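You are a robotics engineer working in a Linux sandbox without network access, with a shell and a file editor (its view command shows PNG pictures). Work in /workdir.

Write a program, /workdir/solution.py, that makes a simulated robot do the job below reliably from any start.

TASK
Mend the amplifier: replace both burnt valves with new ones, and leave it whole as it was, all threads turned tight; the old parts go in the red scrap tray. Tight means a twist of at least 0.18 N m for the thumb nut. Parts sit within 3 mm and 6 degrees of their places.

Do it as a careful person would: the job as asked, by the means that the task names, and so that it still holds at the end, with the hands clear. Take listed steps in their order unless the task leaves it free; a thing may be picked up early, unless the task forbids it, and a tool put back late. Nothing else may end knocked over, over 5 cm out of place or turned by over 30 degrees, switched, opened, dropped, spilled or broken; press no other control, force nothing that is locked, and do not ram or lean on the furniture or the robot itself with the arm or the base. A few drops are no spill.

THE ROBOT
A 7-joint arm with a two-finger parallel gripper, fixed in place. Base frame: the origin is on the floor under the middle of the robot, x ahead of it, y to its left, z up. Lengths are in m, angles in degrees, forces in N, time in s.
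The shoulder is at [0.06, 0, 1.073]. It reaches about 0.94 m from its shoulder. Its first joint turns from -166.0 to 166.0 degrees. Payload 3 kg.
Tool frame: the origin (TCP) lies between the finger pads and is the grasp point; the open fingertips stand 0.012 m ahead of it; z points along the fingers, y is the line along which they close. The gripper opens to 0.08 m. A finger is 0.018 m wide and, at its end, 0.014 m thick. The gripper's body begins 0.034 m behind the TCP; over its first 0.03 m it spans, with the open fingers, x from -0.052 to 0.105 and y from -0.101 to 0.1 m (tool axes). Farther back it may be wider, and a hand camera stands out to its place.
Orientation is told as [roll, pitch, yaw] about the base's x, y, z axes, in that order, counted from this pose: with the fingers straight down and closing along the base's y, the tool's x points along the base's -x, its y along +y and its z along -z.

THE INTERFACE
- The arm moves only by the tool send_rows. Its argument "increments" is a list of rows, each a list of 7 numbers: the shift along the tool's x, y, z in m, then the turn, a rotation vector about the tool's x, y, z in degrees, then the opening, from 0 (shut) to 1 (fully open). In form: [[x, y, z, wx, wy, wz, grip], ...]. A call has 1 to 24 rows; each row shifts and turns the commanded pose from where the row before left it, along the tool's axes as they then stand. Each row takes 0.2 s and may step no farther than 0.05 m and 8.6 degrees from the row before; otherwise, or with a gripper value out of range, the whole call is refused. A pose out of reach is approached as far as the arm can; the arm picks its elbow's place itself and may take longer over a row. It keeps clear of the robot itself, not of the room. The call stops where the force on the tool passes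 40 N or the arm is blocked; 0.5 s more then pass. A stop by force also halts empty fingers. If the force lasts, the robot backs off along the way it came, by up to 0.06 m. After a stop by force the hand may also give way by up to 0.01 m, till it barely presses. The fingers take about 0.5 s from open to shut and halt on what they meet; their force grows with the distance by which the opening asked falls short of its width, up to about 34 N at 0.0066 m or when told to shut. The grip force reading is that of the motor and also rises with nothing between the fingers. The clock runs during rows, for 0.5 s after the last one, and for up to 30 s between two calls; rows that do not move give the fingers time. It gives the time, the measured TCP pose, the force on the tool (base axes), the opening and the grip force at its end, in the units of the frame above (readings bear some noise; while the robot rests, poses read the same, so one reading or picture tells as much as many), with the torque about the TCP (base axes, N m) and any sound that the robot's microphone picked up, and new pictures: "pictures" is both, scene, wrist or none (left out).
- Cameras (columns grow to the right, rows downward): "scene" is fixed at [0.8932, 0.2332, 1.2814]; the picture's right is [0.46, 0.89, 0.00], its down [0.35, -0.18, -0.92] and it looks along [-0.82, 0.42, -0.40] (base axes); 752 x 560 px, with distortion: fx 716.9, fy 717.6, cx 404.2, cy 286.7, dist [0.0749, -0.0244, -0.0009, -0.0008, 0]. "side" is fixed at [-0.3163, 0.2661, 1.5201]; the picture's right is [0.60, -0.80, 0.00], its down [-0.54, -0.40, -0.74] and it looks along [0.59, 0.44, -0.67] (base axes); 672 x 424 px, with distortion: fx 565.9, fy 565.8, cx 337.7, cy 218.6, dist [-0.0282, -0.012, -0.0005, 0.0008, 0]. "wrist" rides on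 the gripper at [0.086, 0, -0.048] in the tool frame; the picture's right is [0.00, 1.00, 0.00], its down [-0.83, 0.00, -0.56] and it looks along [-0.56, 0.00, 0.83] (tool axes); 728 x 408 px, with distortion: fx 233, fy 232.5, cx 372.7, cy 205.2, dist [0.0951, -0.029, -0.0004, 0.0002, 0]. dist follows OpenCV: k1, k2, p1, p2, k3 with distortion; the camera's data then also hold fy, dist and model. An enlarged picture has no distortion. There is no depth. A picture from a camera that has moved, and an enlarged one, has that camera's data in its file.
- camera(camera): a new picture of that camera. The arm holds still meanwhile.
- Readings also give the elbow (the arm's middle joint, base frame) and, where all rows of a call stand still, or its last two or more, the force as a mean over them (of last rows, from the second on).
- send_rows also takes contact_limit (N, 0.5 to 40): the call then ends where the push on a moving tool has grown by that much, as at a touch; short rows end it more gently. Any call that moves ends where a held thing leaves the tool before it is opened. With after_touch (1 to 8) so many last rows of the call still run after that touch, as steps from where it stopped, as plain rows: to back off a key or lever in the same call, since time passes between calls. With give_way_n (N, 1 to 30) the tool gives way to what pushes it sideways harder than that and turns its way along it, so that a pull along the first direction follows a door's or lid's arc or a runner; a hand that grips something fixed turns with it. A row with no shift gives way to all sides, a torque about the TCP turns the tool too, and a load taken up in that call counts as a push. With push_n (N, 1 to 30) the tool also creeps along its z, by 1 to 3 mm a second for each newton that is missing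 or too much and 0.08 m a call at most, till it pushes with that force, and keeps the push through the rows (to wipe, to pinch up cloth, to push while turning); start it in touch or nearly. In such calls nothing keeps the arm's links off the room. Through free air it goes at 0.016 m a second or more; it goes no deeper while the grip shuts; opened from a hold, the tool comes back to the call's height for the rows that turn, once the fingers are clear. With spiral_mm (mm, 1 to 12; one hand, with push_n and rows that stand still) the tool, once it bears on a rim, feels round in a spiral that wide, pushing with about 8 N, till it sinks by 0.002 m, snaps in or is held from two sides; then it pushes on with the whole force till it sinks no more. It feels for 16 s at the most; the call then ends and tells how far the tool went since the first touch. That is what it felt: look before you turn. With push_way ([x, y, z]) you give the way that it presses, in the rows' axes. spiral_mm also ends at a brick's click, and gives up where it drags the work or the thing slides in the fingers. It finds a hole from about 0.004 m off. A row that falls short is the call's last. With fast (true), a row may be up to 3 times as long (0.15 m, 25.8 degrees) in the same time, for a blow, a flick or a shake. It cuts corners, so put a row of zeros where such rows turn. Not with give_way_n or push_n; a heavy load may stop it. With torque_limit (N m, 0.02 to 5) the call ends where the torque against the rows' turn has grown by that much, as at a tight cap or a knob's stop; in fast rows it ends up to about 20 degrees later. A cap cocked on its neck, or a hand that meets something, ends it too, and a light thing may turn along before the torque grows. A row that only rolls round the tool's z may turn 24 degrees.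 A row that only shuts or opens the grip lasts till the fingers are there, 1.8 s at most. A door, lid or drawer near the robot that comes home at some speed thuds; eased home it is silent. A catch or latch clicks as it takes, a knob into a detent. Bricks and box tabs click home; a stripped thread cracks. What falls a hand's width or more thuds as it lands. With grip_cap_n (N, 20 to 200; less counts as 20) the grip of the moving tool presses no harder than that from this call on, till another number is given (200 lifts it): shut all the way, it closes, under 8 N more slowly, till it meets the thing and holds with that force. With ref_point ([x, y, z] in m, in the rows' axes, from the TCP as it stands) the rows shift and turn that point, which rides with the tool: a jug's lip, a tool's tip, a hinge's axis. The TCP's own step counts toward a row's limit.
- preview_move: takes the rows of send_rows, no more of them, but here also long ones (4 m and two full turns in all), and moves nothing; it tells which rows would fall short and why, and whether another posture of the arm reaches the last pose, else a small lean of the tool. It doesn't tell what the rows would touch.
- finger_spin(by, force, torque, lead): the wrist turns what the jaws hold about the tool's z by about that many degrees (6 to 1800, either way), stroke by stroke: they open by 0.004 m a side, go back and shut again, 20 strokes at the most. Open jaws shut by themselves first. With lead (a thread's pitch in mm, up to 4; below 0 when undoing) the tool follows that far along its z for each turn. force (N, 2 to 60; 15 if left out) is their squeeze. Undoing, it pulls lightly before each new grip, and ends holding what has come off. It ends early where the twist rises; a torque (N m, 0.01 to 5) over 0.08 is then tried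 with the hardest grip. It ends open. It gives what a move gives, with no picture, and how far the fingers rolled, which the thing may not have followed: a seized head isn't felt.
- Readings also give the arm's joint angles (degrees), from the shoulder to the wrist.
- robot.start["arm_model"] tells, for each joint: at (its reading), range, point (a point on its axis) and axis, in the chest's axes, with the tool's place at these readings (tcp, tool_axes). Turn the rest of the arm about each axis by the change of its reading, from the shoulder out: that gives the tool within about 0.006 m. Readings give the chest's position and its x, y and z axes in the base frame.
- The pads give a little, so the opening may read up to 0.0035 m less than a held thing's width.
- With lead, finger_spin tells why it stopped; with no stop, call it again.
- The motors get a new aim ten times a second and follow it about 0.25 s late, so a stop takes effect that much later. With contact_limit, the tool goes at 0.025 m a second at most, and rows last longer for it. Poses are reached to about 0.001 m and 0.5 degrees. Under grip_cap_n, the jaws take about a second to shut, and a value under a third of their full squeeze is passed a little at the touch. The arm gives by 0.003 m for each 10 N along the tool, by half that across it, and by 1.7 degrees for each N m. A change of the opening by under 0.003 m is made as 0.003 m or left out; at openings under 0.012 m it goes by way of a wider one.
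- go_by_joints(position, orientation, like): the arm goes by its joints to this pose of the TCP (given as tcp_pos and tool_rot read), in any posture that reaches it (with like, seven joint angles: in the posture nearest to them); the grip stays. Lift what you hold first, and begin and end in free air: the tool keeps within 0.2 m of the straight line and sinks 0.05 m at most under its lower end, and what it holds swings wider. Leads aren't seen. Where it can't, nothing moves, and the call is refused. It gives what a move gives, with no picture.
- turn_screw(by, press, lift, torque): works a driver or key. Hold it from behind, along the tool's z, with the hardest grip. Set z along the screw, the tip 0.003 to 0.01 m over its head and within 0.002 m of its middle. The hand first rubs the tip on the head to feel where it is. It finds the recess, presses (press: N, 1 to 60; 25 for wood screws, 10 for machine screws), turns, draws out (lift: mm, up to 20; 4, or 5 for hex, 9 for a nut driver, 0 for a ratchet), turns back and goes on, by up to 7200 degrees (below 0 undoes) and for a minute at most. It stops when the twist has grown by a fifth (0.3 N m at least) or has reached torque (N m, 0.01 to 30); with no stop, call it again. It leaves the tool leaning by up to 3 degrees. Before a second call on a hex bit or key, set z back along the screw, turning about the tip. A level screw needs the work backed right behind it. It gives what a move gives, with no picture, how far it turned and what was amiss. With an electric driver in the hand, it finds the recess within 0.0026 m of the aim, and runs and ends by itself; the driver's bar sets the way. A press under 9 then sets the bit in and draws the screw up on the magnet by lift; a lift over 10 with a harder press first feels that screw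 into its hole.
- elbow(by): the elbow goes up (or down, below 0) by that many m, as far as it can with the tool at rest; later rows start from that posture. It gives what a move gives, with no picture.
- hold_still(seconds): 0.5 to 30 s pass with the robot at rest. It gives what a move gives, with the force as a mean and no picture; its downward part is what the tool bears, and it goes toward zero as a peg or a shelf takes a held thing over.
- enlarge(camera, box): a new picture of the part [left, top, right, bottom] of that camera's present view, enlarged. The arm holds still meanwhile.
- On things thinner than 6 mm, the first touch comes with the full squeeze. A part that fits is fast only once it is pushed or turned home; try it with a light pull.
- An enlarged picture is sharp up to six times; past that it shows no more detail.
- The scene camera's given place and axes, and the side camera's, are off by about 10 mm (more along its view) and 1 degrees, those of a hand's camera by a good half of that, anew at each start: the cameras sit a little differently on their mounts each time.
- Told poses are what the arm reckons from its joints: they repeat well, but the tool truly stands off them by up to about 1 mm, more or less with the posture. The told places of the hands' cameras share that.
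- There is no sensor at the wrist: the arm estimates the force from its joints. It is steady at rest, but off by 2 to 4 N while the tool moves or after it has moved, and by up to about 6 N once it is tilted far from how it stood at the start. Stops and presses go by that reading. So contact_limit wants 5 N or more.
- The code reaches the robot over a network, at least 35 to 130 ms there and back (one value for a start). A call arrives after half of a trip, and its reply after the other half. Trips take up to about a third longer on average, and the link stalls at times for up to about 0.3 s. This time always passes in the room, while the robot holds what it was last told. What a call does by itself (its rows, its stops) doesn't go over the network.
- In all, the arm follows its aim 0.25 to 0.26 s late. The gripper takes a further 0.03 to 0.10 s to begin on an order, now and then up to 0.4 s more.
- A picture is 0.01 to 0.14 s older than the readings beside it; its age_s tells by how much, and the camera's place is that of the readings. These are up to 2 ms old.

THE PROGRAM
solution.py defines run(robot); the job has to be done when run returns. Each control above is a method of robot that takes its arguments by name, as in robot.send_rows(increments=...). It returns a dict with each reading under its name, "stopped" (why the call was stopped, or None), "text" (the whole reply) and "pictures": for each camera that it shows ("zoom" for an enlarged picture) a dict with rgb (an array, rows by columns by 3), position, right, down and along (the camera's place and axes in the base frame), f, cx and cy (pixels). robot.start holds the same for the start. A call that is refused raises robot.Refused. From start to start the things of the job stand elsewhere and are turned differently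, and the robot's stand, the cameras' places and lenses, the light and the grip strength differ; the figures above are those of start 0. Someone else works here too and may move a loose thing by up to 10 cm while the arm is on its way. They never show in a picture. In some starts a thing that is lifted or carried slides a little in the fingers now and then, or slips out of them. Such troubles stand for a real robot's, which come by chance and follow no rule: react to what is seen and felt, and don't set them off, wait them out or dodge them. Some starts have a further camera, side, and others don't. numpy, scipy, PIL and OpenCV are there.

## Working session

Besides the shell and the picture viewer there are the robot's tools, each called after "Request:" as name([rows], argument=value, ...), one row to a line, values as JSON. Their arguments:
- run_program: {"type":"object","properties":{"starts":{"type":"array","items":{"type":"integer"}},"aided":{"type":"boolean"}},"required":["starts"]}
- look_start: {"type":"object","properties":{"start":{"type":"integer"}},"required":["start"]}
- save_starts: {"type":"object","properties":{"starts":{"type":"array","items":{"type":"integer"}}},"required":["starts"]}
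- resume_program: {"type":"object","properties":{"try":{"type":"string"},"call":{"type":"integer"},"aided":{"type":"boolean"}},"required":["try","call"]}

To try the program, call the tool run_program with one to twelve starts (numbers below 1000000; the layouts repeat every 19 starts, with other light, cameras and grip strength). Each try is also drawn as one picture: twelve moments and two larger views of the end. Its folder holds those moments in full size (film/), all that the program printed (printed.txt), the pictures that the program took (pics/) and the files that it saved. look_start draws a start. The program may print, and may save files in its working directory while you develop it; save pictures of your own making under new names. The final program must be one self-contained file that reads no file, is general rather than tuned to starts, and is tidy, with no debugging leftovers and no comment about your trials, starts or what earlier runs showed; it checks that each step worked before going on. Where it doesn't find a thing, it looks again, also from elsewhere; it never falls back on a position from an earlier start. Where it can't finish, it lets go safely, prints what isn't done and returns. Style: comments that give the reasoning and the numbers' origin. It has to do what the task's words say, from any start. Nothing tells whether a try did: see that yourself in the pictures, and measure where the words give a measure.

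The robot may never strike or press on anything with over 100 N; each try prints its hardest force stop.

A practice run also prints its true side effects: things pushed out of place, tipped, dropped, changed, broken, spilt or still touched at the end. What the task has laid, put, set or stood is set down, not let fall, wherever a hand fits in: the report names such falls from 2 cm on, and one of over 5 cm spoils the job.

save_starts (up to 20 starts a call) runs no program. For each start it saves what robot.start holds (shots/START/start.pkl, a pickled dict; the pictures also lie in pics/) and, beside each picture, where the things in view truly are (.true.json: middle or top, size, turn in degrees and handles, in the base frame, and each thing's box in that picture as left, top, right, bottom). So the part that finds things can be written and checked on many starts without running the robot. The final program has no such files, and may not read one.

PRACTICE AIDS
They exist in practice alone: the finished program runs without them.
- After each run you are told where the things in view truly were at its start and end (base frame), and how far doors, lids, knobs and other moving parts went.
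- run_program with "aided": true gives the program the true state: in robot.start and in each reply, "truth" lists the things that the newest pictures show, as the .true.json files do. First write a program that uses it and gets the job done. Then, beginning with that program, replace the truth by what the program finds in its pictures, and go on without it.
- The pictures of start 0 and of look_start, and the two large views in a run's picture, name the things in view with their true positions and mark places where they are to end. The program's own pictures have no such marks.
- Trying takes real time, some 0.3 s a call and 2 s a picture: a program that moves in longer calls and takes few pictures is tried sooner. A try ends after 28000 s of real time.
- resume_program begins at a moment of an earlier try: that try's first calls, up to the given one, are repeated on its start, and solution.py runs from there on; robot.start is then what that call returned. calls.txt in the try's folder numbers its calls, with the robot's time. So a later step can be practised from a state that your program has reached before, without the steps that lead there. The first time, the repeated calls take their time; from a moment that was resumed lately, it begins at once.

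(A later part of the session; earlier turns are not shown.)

Request:
run_program(starts=[456,505,513,524,506,507])

```text
start 456: the program ran to its end; ended at 954 s after 313 calls; force stops 0; side effects: none; picture: runs/048_start456/film.png
truly, at the start (base frame, m): retainer bar middle [0.06, 0.685, 0.874], turned 0.0 degrees; power valve middle [0.316, 0.687, 0.755], turned 76.0 degrees; power valve middle [0.37, 0.802, 0.755], turned 82.0 degrees; thumb nut middle [0.06, 0.685, 0.885], turned 0.0 degrees; burnt valve middle [0.022, 0.685, 0.829], turned 0.0 degrees; burnt valve middle [0.098, 0.685, 0.829], turned 0.0 degrees; red scrap tray top [0.327, 0.574, 0.744], turned 173.0 degrees; switch washer middle [0.504, 0.536, 0.756], turned 0.0 degrees; switch nut middle [0.556, 0.536, 0.758], turned 0.0 degrees; scrap tray middle [0.327, 0.574, 0.756], turned -7.0 degrees
truly, at the end (base frame, m): retainer bar middle [0.06, 0.685, 0.874], turned 0.0 degrees; power valve middle [0.098, 0.685, 0.829], turned 1.0 degrees; power valve middle [0.022, 0.685, 0.829], turned 0.0 degrees; thumb nut middle [0.06, 0.685, 0.885], turned 140.0 degrees; burnt valve middle [0.368, 0.571, 0.76], turned -10.0 degrees; burnt valve middle [0.283, 0.582, 0.76], turned 40.0 degrees; red scrap tray top [0.327, 0.574, 0.744], turned 173.0 degrees; scrap tray middle [0.327, 0.574, 0.756], turned -7.0 degrees; valve holder middle [0.349, 0.723, 0.752], turned 0.0 degrees; switch washer middle [0.504, 0.536, 0.756], turned 0.0 degrees; small pickup ring middle [0.55, 0.587, 0.757], turned 90.0 degrees; switch nut middle [0.556, 0.536, 0.758], turned 0.0 degrees; large pickup ring middle [0.55, 0.655, 0.757], turned 90.0 degrees; parts board middle [0.55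, 0.667, 0.749], turned 0.0 degrees; amplifier chassis middle [0.06, 0.72, 0.815], turned 0.0 degrees; bridge pickup middle [0.55, 0.725, 0.761], turned 90.0 degrees
The amplifier is mended.

start 505: the program ran to its end; ended at 864 s after 276 calls; force stops 0; side effects: none; picture: runs/048_start505/film.png
truly, at the start (base frame, m): retainer bar middle [0.032, 0.725, 0.874], turned -45.0 degrees; power valve middle [0.376, 0.544, 0.755], turned -70.0 degrees; power valve middle [0.327, 0.47, 0.756], turned 14.0 degrees; thumb nut middle [0.032, 0.725, 0.885], turned -45.0 degrees; burnt valve middle [0.005, 0.752, 0.829], turned -45.0 degrees; burnt valve middle [0.059, 0.698, 0.829], turned -45.0 degrees; red scrap tray top [0.147, 0.46, 0.744], turned 145.0 degrees; large pickup ring middle [0.357, 0.357, 0.757], turned 45.0 degrees; small pickup ring middle [0.309, 0.309, 0.757], turned 45.0 degrees; bridge pickup middle [0.407, 0.407, 0.761], turned 45.0 degrees; switch nut middle [0.277, 0.269, 0.758], turned -45.0 degrees; switch tip middle [0.308, 0.238, 0.756], turned -45.0 degrees; parts board middle [0.366, 0.366, 0.749], turned -45.0 degrees; switch washer middle [0.24, 0.305, 0.756], turned -45.0 degrees; neck pickup middle [0.452, 0.452, 0.761], turned 45.0 degrees
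truly, at the end (base frame, m): retainer bar middle [0.032, 0.725, 0.874], turned -45.0 degrees; power valve middle [0.059, 0.698, 0.829], turned -45.0 degrees; power valve middle [0.005, 0.752, 0.829], turned -45.0 degrees; thumb nut middle [0.032, 0.725, 0.885], turned -77.0 degrees; burnt valve middle [0.12, 0.487, 0.76], turned -37.0 degrees; burnt valve middle [0.18, 0.434, 0.76], turned 130.0 degrees; red scrap tray top [0.147, 0.46, 0.744], turned 145.0 degrees; scrap tray middle [0.147, 0.46, 0.756], turned -35.0 degrees; valve holder middle [0.262, 0.568, 0.752], turned -45.0 degrees; switch washer middle [0.24, 0.305, 0.756], turned -45.0 degrees; small pickup ring middle [0.309, 0.309, 0.757], turned 45.0 degrees; switch nut middle [0.277, 0.269, 0.758], turned -45.0 degrees; large pickup ring middle [0.357, 0.357, 0.757], turned 45.0 degrees; parts board middle [0.366, 0.366, 0.749], turned -45.0 degrees; bridge pickup middle [0.407, 0.407, 0.761], turned 45.0 degrees; switch tip middle [0.308, 0.238, 0.756], turned -45.0 degrees
The amplifier is mended.

start 513: the program ran to its end; ended at 952 s after 308 calls; force stops 0; side effects: none; picture: runs/048_start513/film.png
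truly, at the start (base frame, m): retainer bar middle [0.06, 0.685, 0.874], turned 0.0 degrees; power valve middle [0.316, 0.687, 0.755], turned 76.0 degrees; power valve middle [0.37, 0.802, 0.755], turned 82.0 degrees; thumb nut middle [0.06, 0.685, 0.885], turned 0.0 degrees; burnt valve middle [0.022, 0.685, 0.829], turned 0.0 degrees; burnt valve middle [0.098, 0.685, 0.829], turned 0.0 degrees; red scrap tray top [0.327, 0.574, 0.744], turned 173.0 degrees
truly, at the end (base frame, m): retainer bar middle [0.06, 0.685, 0.874], turned 0.0 degrees; power valve middle [0.098, 0.685, 0.829], turned 1.0 degrees; power valve middle [0.022, 0.685, 0.829], turned 0.0 degrees; thumb nut middle [0.06, 0.685, 0.885], turned -32.0 degrees; burnt valve middle [0.368, 0.571, 0.76], turned -9.0 degrees; burnt valve middle [0.287, 0.579, 0.76], turned 40.0 degrees; red scrap tray top [0.327, 0.574, 0.744], turned 173.0 degrees; scrap tray middle [0.327, 0.574, 0.756], turned -7.0 degrees; valve holder middle [0.348, 0.723, 0.752], turned 0.0 degrees; switch washer middle [0.504, 0.536, 0.756], turned 0.0 degrees; small pickup ring middle [0.55, 0.587, 0.757], turned 90.0 degrees; switch nut middle [0.556, 0.536, 0.758], turned 0.0 degrees; large pickup ring middle [0.55, 0.655, 0.757], turned 90.0 degrees; parts board middle [0.55, 0.667, 0.749], turned 0.0 degrees; amplifier chassis middle [0.06, 0.72, 0.815], turned 0.0 degrees; bridge pickup middle [0.55, 0.725, 0.761], turned 90.0 degrees
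The amplifier is mended.

start 524: the program ran to its end; ended at 884 s after 280 calls; force stops 0; side effects: none; picture: runs/048_start524/film.png
truly, at the start (base frame, m): retainer bar middle [0.032, 0.725, 0.874], turned -45.0 degrees; power valve middle [0.376, 0.544, 0.755], turned -70.0 degrees; power valve middle [0.327, 0.47, 0.756], turned 14.0 degrees; thumb nut middle [0.032, 0.725, 0.885], turned -45.0 degrees; burnt valve middle [0.005, 0.752, 0.829], turned -45.0 degrees; burnt valve middle [0.059, 0.698, 0.829], turned -45.0 degrees; red scrap tray top [0.147, 0.46, 0.744], turned 145.0 degrees; large pickup ring middle [0.357, 0.357, 0.757], turned 45.0 degrees; switch tip middle [0.308, 0.238, 0.756], turned -45.0 degrees; small pickup ring middle [0.309, 0.309, 0.757], turned 45.0 degrees; switch nut middle [0.277, 0.269, 0.758], turned -45.0 degrees; bridge pickup middle [0.407, 0.407, 0.761], turned 45.0 degrees; parts board middle [0.366, 0.366, 0.749], turned -45.0 degrees; switch washer middle [0.24, 0.305, 0.756], turned -45.0 degrees; neck pickup middle [0.452, 0.452, 0.761], turned 45.0 degrees; guitar body middle [0.572, 0.161, 0.777], turned -45.0 degrees
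truly, at the end (base frame, m): retainer bar middle [0.031, 0.725, 0.874], turned -45.0 degrees; power valve middle [0.059, 0.698, 0.829], turned -46.0 degrees; power valve middle [0.005, 0.751, 0.829], turned -47.0 degrees; thumb nut middle [0.032, 0.725, 0.885], turned -79.0 degrees; burnt valve middle [0.118, 0.486, 0.76], turned -38.0 degrees; burnt valve middle [0.179, 0.433, 0.76], turned 128.0 degrees; red scrap tray top [0.147, 0.46, 0.744], turned 145.0 degrees; scrap tray middle [0.147, 0.46, 0.756], turned -35.0 degrees; valve holder middle [0.263, 0.567, 0.752], turned -45.0 degrees; switch washer middle [0.241, 0.305, 0.756], turned -45.0 degrees; small pickup ring middle [0.309, 0.309, 0.757], turned 45.0 degrees; switch nut middle [0.277, 0.269, 0.758], turned -45.0 degrees; large pickup ring middle [0.357, 0.357, 0.757], turned 45.0 degrees; parts board middle [0.366, 0.365, 0.749], turned -45.0 degrees; bridge pickup middle [0.407, 0.406, 0.761], turned 45.0 degrees; switch tip middle [0.308, 0.237, 0.756], turned -45.0 degrees
The amplifier is mended.

start 506: the program ran to its end; ended at 962 s after 323 calls; force stops 0; side effects: none; picture: runs/048_start506/film.png
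truly, at the start (base frame, m): retainer bar middle [0.492, 0.407, 0.874], turned -45.0 degrees; power valve middle [0.742, 0.295, 0.755], turned -146.0 degrees; power valve middle [0.762, 0.17, 0.756], turned 77.0 degrees; thumb nut middle [0.491, 0.407, 0.885], turned -45.0 degrees; burnt valve middle [0.465, 0.433, 0.829], turned -45.0 degrees; burnt valve middle [0.518, 0.38, 0.829], turned -45.0 degrees; red scrap tray top [0.608, 0.115, 0.744], turned 142.0 degrees; amplifier chassis middle [0.516, 0.431, 0.815], turned -45.0 degrees
truly, at the end (base frame, m): retainer bar middle [0.491, 0.407, 0.874], turned -45.0 degrees; power valve middle [0.518, 0.38, 0.829], turned -45.0 degrees; power valve middle [0.464, 0.433, 0.829], turned -45.0 degrees; thumb nut middle [0.491, 0.407, 0.885], turned -93.0 degrees; burnt valve middle [0.576, 0.135, 0.76], turned 146.0 degrees; burnt valve middle [0.643, 0.092, 0.76], turned -37.0 degrees; red scrap tray top [0.608, 0.115, 0.744], turned 142.0 degrees; scrap tray middle [0.608, 0.115, 0.756], turned -38.0 degrees; switch washer middle [0.7, -0.013, 0.756], turned -45.0 degrees; valve holder middle [0.723, 0.249, 0.752], turned -45.0 degrees; small pickup ring middle [0.769, -0.009, 0.757], turned 45.0 degrees; switch nut middle [0.737, -0.05, 0.758], turned -45.0 degrees; large pickup ring middle [0.817, 0.039, 0.757], turned 45.0 degrees; parts board middle [0.825, 0.047, 0.749], turned -45.0 degrees; switch tip middle [0.768, -0.081, 0.756], turned -45.0 degrees; bridge pickup middle [0.866, 0.088, 0.761], turned 45.0 degrees
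nut: it slipped out of the fingers
new 0: it slipped out of the fingers
The amplifier is mended.

start 507: the program ran to its end; ended at 891 s after 277 calls; force stops 0; side effects: none; picture: runs/048_start507/film.png
truly, at the start (base frame, m): retainer bar middle [0.315, 0.513, 0.874], turned -45.0 degrees; power valve middle [0.623, 0.362, 0.761], turned -2.0 degrees; power valve middle [0.505, 0.333, 0.755], turned 36.0 degrees; thumb nut middle [0.315, 0.513, 0.885], turned -45.0 degrees; burnt valve middle [0.288, 0.54, 0.829], turned -45.0 degrees; burnt valve middle [0.342, 0.486, 0.829], turned -45.0 degrees; red scrap tray top [0.426, 0.249, 0.744], turned 138.0 degrees; amplifier chassis middle [0.339, 0.537, 0.815], turned -45.0 degrees; scrap tray middle [0.426, 0.249, 0.756], turned -42.0 degrees; valve holder middle [0.52, 0.383, 0.752], turned -44.0 degrees; leaflet middle [0.539, 0.611, 0.882], turned -44.0 degrees
truly, at the end (base frame, m): retainer bar middle [0.315, 0.512, 0.874], turned -45.0 degrees; power valve middle [0.341, 0.485, 0.829], turned -43.0 degrees; power valve middle [0.287, 0.539, 0.829], turned -44.0 degrees; thumb nut middle [0.314, 0.512, 0.885], turned -79.0 degrees; burnt valve middle [0.398, 0.248, 0.76], turned -134.0 degrees; burnt valve middle [0.462, 0.226, 0.76], turned 78.0 degrees; red scrap tray top [0.426, 0.249, 0.744], turned 138.0 degrees; scrap tray middle [0.426, 0.249, 0.756], turned -42.0 degrees; valve holder middle [0.517, 0.383, 0.752], turned -46.0 degrees; switch washer middle [0.523, 0.093, 0.756], turned -45.0 degrees; small pickup ring middle [0.592, 0.097, 0.757], turned 45.0 degrees; switch nut middle [0.56, 0.057, 0.758], turned -45.0 degrees; large pickup ring middle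 [0.64, 0.145, 0.757], turned 45.0 degrees; parts board middle [0.648, 0.153, 0.749], turned -45.0 degrees; bridge pickup middle [0.689, 0.194, 0.761], turned 45.0 degrees; switch tip middle [0.591, 0.025, 0.756], turned -45.0 degrees
The amplifier is mended.
```

```bash
cd /workdir/dev; for r in 456 505 513 524 506 507; do echo "== $r"; W=120 ./lg 048_start$r | grep -E "PLAN holder|MISHAP|twists|top |pushed|spot new|DRAG|spiral|GIVEUP|stopped" | cut -c1-110 | awk '{printf "%s | ", $0}' | sed 's/\[[-0-9.,]*\] *//g' | cut -c1-1100; echo; done
```

```text
== 456
@34 spot new 0 0.8704 | @34 spot new 0 0.6833 | @34 spot new 0 0.5958 | @34 spot new 0 0.474 | @34 spot new 0 0.4608 | @34 spot new 0 0.4547 | @40 spot new 1 0.6837 | @40 spot new 1 0.5961 | @40 spot new 1 0.474 | @40 spot new 1 0.4146 | @40 spot new 1 0.4122 | @40 spot new 1 0.3936 | @168 pushed 0.014 True | @171 PLAN holder 13.1337 56.0 goal | @242 pushed 0.014 True | @289 twists 0.0033 | @296 top -0.0829 | @296 PLAN holder 6.7429 56.0 goal | 

== 505
@33 spot new 0 0.9539 | @33 spot new 0 0.4866 | @33 spot new 0 0.4672 | @33 spot new 0 0.4575 | @33 spot new 0 0.4537 | @33 spot new 0 0.4049 | @39 spot new 1 0.4876 | @39 spot new 1 0.4692 | @39 spot new 1 0.3708 | @39 spot new 1 0.272 | @164 pushed 0.014 True | @220 pushed 0.014 True | @267 twists -0.11 | @274 top -0.1865 | 

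== 513
@34 spot new 0 0.8104 | @34 spot new 0 0.6653 | @34 spot new 0 0.5557 | @34 spot new 0 0.5542 | @34 spot new 0 0.5006 | @34 spot new 0 0.4756 | @40 spot new 1 0.6658 | @40 spot new 1 0.5565 | @40 spot new 1 0.5548 | @40 spot new 1 0.4763 | @40 spot new 1 0.4367 | @40 spot new 1 0.4329 | @166 pushed 0.014 True | @169 PLAN holder 12.9643 56.0 goal | @237 pushed 0.014 True | @284 twists -0.0367 | @291 top 0.0108 | @291 PLAN holder 6.7796 56.0 goal | 

== 524
@33 spot new 0 0.9653 | @33 spot new 0 0.5605 | @33 spot new 0 0.4719 | @33 spot new 0 0.4324 | @33 spot new 0 0.4069 | @33 spot new 0 0.4037 | @39 spot new 1 0.4624 | @39 spot new 1 0.4328 | @39 spot new 1 0.3298 | @39 spot new 1 0.3057 | @39 spot new 1 0.2602 | @164 pushed 0.016 True | @223 pushed 0.014 True | @271 twists -0.0167 | @278 top 0.0197 | 

== 506
@34 spot new 0 0.8096 | @34 spot new 0 0.7825 | @34 spot new 0 0.5263 | @34 spot new 0 0.5246 | @34 spot new 0 0.4619 | @34 spot new 0 0.4271 | @40 spot new 1 0.7836 | @40 spot new 1 0.5266 | @40 spot new 1 0.526 | @40 spot new 1 0.4116 | @40 spot new 1 0.3777 | @40 spot new 1 0.3664 | #64 send_r 9r t288 F Tz 0.04 o 0.0 33 q stopp | @64 MISHAP nut: it slipped out of the fingers | @170 pushed 0.012 True | @173 PLAN holder 5.1262 56.0 goal | #207 send_r 4r t608 F Tz -0.15 o 0.0 33 q | @207 MISHAP new 0: it slipped out of the fingers | @210 spot new 0 0.9455 | @210 spot new 0 0.519 | @210 spot new 0 0.5058 | @210 spot new 0 0.4638 | @210 spot new 0 0.3448 | @210 spot new 0 0.3284 | @251 pushed 0.012 True | @301 twists -0.1967 | @308 top 0.2113 | @308 PLAN holder 0.6312 56.0 goal | 

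== 507
@33 spot new 0 0.9793 | @33 spot new 0 0.7088 | @33 spot new 0 0.6223 | @33 spot new 0 0.6193 | @33 spot new 0 0.5561 | @33 spot new 0 0.5551 | @39 spot new 1 0.7095 | @39 spot new 1 0.5569 | @39 spot new 1 0.4736 | @39 spot new 1 0.3774 | @39 spot new 1 0.3437 | @39 spot new 1 0.2929 | @160 pushed 0.01 True | @191 spiral | @218 pushed 0.012 True | @268 twists 0.01 | @275 top 0.0066 | 
```

```bash
cd /workdir/dev; python3 final.py >/dev/null; sed -n 1,375p /tmp/final_solution.py | sed -n '1,105p;180,380p'
```

```text
"""Mend the valve amplifier: nut and bar off, burnt valves into the tray, new ones in, bar and nut on.

The hand camera finds and measures the things, and a model of the bench made from that checks every
move. A lying new valve is first stood up in the wooden holder, where its white mark can be seen
and its dome gripped. Each step is chosen from how things stand, so the job goes on from a mishap.
"""

import contextlib
import copy
import functools
import itertools
from collections import namedtuple

import cv2
import numpy as np
from scipy import ndimage, optimize, spatial
from scipy.spatial.transform import Rotation

UP = np.array([0.0, 0.0, 1.0])
FINGERS_DOWN = np.diag([-1.0, 1.0, -1.0])      # the tool's axes at roll = pitch = yaw = 0


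class GiveUp(Exception):
    """A step failed for good; the message says what was wrong."""


class NoRoom(Exception):
    """A step can't be done as things stand; another one may have to come first."""


class Mishap(Exception):
    """A step failed in a way that a fresh look at the named thing and another try may mend."""

    def __init__(self, name, message):
        super().__init__(f"{name}: {message}")
        self.name = name


# ---------------------------------------------------------------------------------------------
# Geometry. Lengths are in m, angles in degrees. A pose is a pair (position, rotation matrix).
# ---------------------------------------------------------------------------------------------

def unit(v):
    v = np.asarray(v, float)
    return v / np.maximum(np.linalg.norm(v, axis=-1, keepdims=True), 1e-12)


def turn(axis, angle):
    return Rotation.from_rotvec(np.multiply.outer(angle, unit(axis)), degrees=True).as_matrix()


def rot_x(angle):
    return turn([1, 0, 0], angle)


def rot_y(angle):
    return turn([0, 1, 0], angle)


def rot_z(angle):
    return turn(UP, angle)


def rotvec(R):
    return Rotation.from_matrix(R).as_rotvec(degrees=True)


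def from_rotvec(w):
    return Rotation.from_rotvec(w, degrees=True).as_matrix()


def wrap(angle, centre=0.0):
    return (angle - centre + 180.0) % 360.0 - 180.0 + centre


def heading(v):
    return np.degrees(np.arctan2(v[..., 1], v[..., 0]))


def direction(yaw, pitch=0.0):
    yaw, pitch = np.radians(yaw), np.radians(pitch)
    return np.array([np.cos(yaw) * np.cos(pitch), np.sin(yaw) * np.cos(pitch), np.sin(pitch)])


def angle_between(a, b):
    return np.degrees(np.arccos(np.clip(np.sum(unit(a) * unit(b), -1), -1, 1)))


def swing(a, b):
    """The smallest rotation that takes the direction a to b."""
    return turn(np.cross(a, b), angle_between(a, b))


def down(yaw):
    """The tool pointing straight down; its camera sits on the side opposite to the yaw."""
    return rot_z(yaw) @ FINGERS_DOWN


def lean_and_twist(R):
    """Split a tool rotation into a lean from straight down (rotation vector) and a yaw."""
    lean = unit(np.cross(-UP, R[..., 2])) * angle_between(-UP, R[..., 2])[..., None]
    return lean, heading(-(from_rotvec(-lean) @ R)[..., 0])


def place(pose, points):

# ---------------------------------------------------------------------------------------------
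# The arm: kinematics from the robot's own model, and straight moves made of rows.
# ---------------------------------------------------------------------------------------------

def wrist_bend(q):
    """How far the hand is bent down from the forearm, and how far aside.

    Bent up past straight, the wrist is apt to flip over, and the more so if it is bent aside too.
    """
    return q[..., 5] * np.cos(np.radians(q[..., 4])), q[..., 5] * np.sin(np.radians(q[..., 4]))


class Kinematics:
    def __init__(self, start):
        model = start["arm_model"]
        chest, axes = np.array(start["chest position"]), np.array(start["chest axes"]).T
        self.at = np.array(model["at"], float)
        self.low, self.high = np.array(model["range"], float).T
        self.comfort = self.low + 8.0, self.high - 8.0
        self.comfort[0][3] = 38.0       # the elbow is straight at 27 degrees; this leaves about 3 mm of reach
        self.points = chest + np.array(model["point"]) @ axes.T
        self.axes = unit(np.array(model["axis"]) @ axes.T)
        self.tcp = chest + axes @ model["tcp"]
        self.tool = Rotation.from_matrix(axes @ np.array(model["tool_axes"]).T).as_matrix()
        self.shoulder = self.points[0]

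    def forward(self, q):
        """Tool poses, and each joint's point and axis, for many sets of joint angles."""
        R, t = np.tile(np.eye(3), (len(q), 1, 1)), np.zeros((len(q), 3))
        points, axes = [], []
        for j in range(7):
            points.append(R @ self.points[j] + t)
            axes.append(R @ self.axes[j])
            R = R @ turn(self.axes[j], q[:, j] - self.at[j])
            t = points[-1] - R @ self.points[j]
        return R @ self.tcp + t, R @ self.tool, np.stack(points, 1), np.stack(axes, 1)

    def azimuth(self, p):
        return heading(p - self.shoulder)

    def easiest_twist(self, p):
        """The tool's yaw at which joint 7 is in the middle of its range."""
        return self.azimuth(p) - (self.low[6] + self.high[6]) / 2

    def toward(self, q, p, R, wish=0.0):
        """One step of the joints toward tool poses, as near to the wished step as will do; and their errors."""
        tcp, tool, points, axes = self.forward(q)
        error = np.hstack([p - tcp, 0.2 * np.radians(rotvec(R @ tool.transpose(0, 2, 1)))])
        J = np.concatenate([np.cross(axes, tcp[:, None] - points), 0.2 * axes], 2)
        JT, wish = J.transpose(0, 2, 1), np.radians(wish + np.zeros_like(q))
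        step = wish + (J @ np.linalg.solve(JT @ J + 1e-4 * np.eye(6), error[..., None] - JT @ wish[..., None]))[..., 0]
        step *= np.minimum(1.0, 0.35 / np.abs(step).max(1, keepdims=True).clip(1e-9))
        return q + np.degrees(step), np.linalg.norm(error, axis=1)

    def solve(self, p, R, twist=None):
        """Elbow-up joint angles for many poses, and which poses are reached with some reserve.

        Joint 7 undoes the yaw against the reach; twist, a yaw that is not wrapped, tells its winding.
        """
        p, R = np.reshape(p, (-1, 3)), np.reshape(R, (-1, 3, 3))
        wrist = p - 0.2 * R[..., 2]
        twist = wrap(lean_and_twist(R)[1], self.easiest_twist(wrist)) if twist is None else twist
        rest = np.tile([0.0, 25.0, 0.0, 100.0, 0.0, 55.0, 0.0], (len(p), 1))
        rest[:, 0], rest[:, 6] = self.azimuth(wrist), self.azimuth(wrist) - twist
        q = np.clip(rest, *self.comfort)
        for step in range(40):
            # Early on, the spare freedom is used to keep the elbow up (joint 3 near zero).
            q, error = self.toward(q, p, R, (rest - q) * [0, 0, 0.3 * (step < 20), 0, 0, 0, 0])
            q = np.clip(q, *self.comfort)
        return q, error < 0.001

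    def follow(self, q, p, R):
        """The joint angles along a path of close poses, and how hard each step is on the arm.

        The arm always makes the smallest joint move that will do. Where the wrist is nearly straight,
        that can still be a wild swing, which then winds it up against its stops.
        """
        track = [q[None]]
        for pose in zip(p[1:], R[1:]):
            track.append(self.toward(track[-1], *pose)[0])
        track = np.concatenate(track)
        beyond = np.abs(track - np.clip(track, *self.comfort)).max(1)
        swing = np.abs(np.diff(track, axis=0, prepend=track[:1])).max(1)
        return track, np.maximum(0, beyond - max(beyond[0], 3.0)) / 5 + np.maximum(0, swing - 9.0) / 2


FULL_OPENING = 0.08


class Arm:
    def __init__(self, robot):
        self.robot = robot
        self.kin = Kinematics(robot.start)
        self.asked_opening = robot.start["opening"]
        self.note(robot.start)

    def note(self, reply):
        self.reply = reply
        self.p = np.array(reply["tcp_pos"], float)
        self.R = Rotation.from_euler("xyz", reply["tool_rot"], degrees=True).as_matrix() @ FINGERS_DOWN
        self.q = np.array(reply["joint angles"], float)
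        self.force = np.array(reply["wrist_force"], float)
        self.opening = reply["opening"]
        return reply

    def send(self, steps, **options):
        """Send rows of six numbers, with the present grip. Returns why they stopped, if they did."""
        rows = [[*map(float, step), float(np.clip(self.asked_opening / FULL_OPENING, 0, 1))] for step in steps]
        for first in range(0, len(rows), 24):
            reply = self.note(self.robot.send_rows(increments=rows[first:first + 24], **options))
            if "out of reach" in reply["text"] or "robot's body" in (reply["stopped"] or ""):
                return "out of reach"
            if reply["stopped"]:
                return reply["stopped"]
        return None

    def set_opening(self, opening, **options):
        self.asked_opening = opening
        return self.send([np.zeros(6)], **options)

    def station(self, p, R, q):
        """A pose as seven numbers that can be blended: place, lean, and the yaw as the wrist is wound."""
        lean, twist = lean_and_twist(R)
        return np.array([*p, *lean, wrap(twist, self.kin.azimuth(p) - q[6] - q[4] * np.cos(np.radians(q[5])))])

    def here(self):
        return self.station(self.p, self.R, self.q)

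    def path(self, stations, step, angle=7.5):
        """Close poses along straight legs from here on: their places, rotations and yaws."""
        blend = [self.here()]
        for station in stations:
            leg = station - blend[-1]
            count = max(np.linalg.norm(leg[:3]) / step, (np.linalg.norm(leg[3:6]) + abs(leg[6])) / angle)
            blend += list(np.linspace(blend[-1], station, int(np.ceil(count)) + 1)[1:])
        blend = np.array(blend)
        return blend[:, :3], from_rotvec(blend[:, 3:6]) @ down(blend[:, 6]), blend[:, 6]

    def pass_through(self, p, R, **options):
        """Move through close poses, of which the first is the present one."""
        steps = [[*R[k].T @ (p[k + 1] - p[k]), *rotvec(R[k].T @ R[k + 1])] for k in range(len(p) - 1)]
        return self.send(steps, **options)

    def go(self, stations, step, **options):
        return self.pass_through(*self.path(stations, step)[:2], **options)

    def move(self, p, R=None, step=0.035, **options):
        """A short, straight move."""
        return self.go([self.station(p, self.R if R is None else R, self.q)], step, **options)

    def shift(self, by, step=0.002, **options):
        """Shift the commanded pose (base axes). Unlike move, this keeps up a push or a pull."""
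        count = int(max(1, np.ceil(np.linalg.norm(by) / step - 1e-6)))
        return self.send([np.concatenate([self.R.T @ by / count, np.zeros(3)])] * count, **options)


# ---------------------------------------------------------------------------------------------
# The hand's shape in the tool frame: the data sheet's figures, the rest measured in side views.
# ---------------------------------------------------------------------------------------------

FINGERTIP = 0.012                       # ahead of the TCP
WRIST_CAMERA = np.array([0.086, 0.0, -0.048])


def skin(sections, spacing):
    """Points on a body given by its rectangular sections (z, x low, x high, y low, y high)."""
    sections = np.array(sections, float)
    levels = np.concatenate([np.linspace(a, b, int(np.ceil(np.abs(b - a)[0] / spacing)) + 1)
                             for a, b in zip(sections, sections[1:])])
    points = []
    for k, (z, x0, x1, y0, y1) in enumerate(levels):
        xs, ys = (np.linspace(a, b, int(np.ceil((b - a) / spacing)) + 1) for a, b in ((x0, x1), (y0, y1)))
        points += [(x, y, z) for x in xs for y in ys if k == 0 or x in (x0, x1) or y in (y0, y1)]
    return np.unique(np.round(points, 5), axis=0)


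FINGER = np.vstack([
    skin([(FINGERTIP, -0.009, 0.009, 0, 0.0145), (-0.006, -0.009, 0.009, 0, 0.015)], 0.005),
    skin([(-0.006, -0.009, 0.009, 0, 0.015), (-0.024, -0.0105, 0.0105, 0.007, 0.0265),
          (-0.034, -0.0105, 0.0105, 0.012, 0.0265)], 0.011)])
HAND_BODY = np.vstack([
    skin([(-0.034, -0.019, 0.019, -0.101, 0.101), (-0.045, -0.023, 0.023, -0.104, 0.104)], 0.012),
    skin([(-0.045, -0.023, 0.023, -0.104, 0.104), (-0.125, -0.030, 0.030, -0.104, 0.104)], 0.027),
    skin([(-0.045, -0.053, -0.029, -0.018, 0.018), (-0.086, -0.053, -0.029, -0.018, 0.018)], 0.012),
    skin([(-0.047, 0.084, 0.097, -0.016, 0.016), (-0.072, 0.072, 0.114, -0.016, 0.016),     # camera
          (-0.088, 0.045, 0.100, -0.016, 0.016), (-0.102, 0.02, 0.05, -0.008, 0.008)], 0.012),
    *[ring(0.048, z, count=16) for z in (-0.100, -0.125, -0.150, -0.175)],                  # flange
    *[ring(0.056, z, count=16) for z in (-0.190, -0.215, -0.240, -0.265, -0.290)],          # the last motor
    *[ring(0.028, z, 0.0, y, 8) for z in (-0.120, -0.150) for y in (-0.072, 0.072)]])       # its lugs
LINK_RADIUS = 0.062


def finger_points(opening):
    one = FINGER + [0, opening / 2, 0]
    return np.stack([one, one * [1, -1, 1]])
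```

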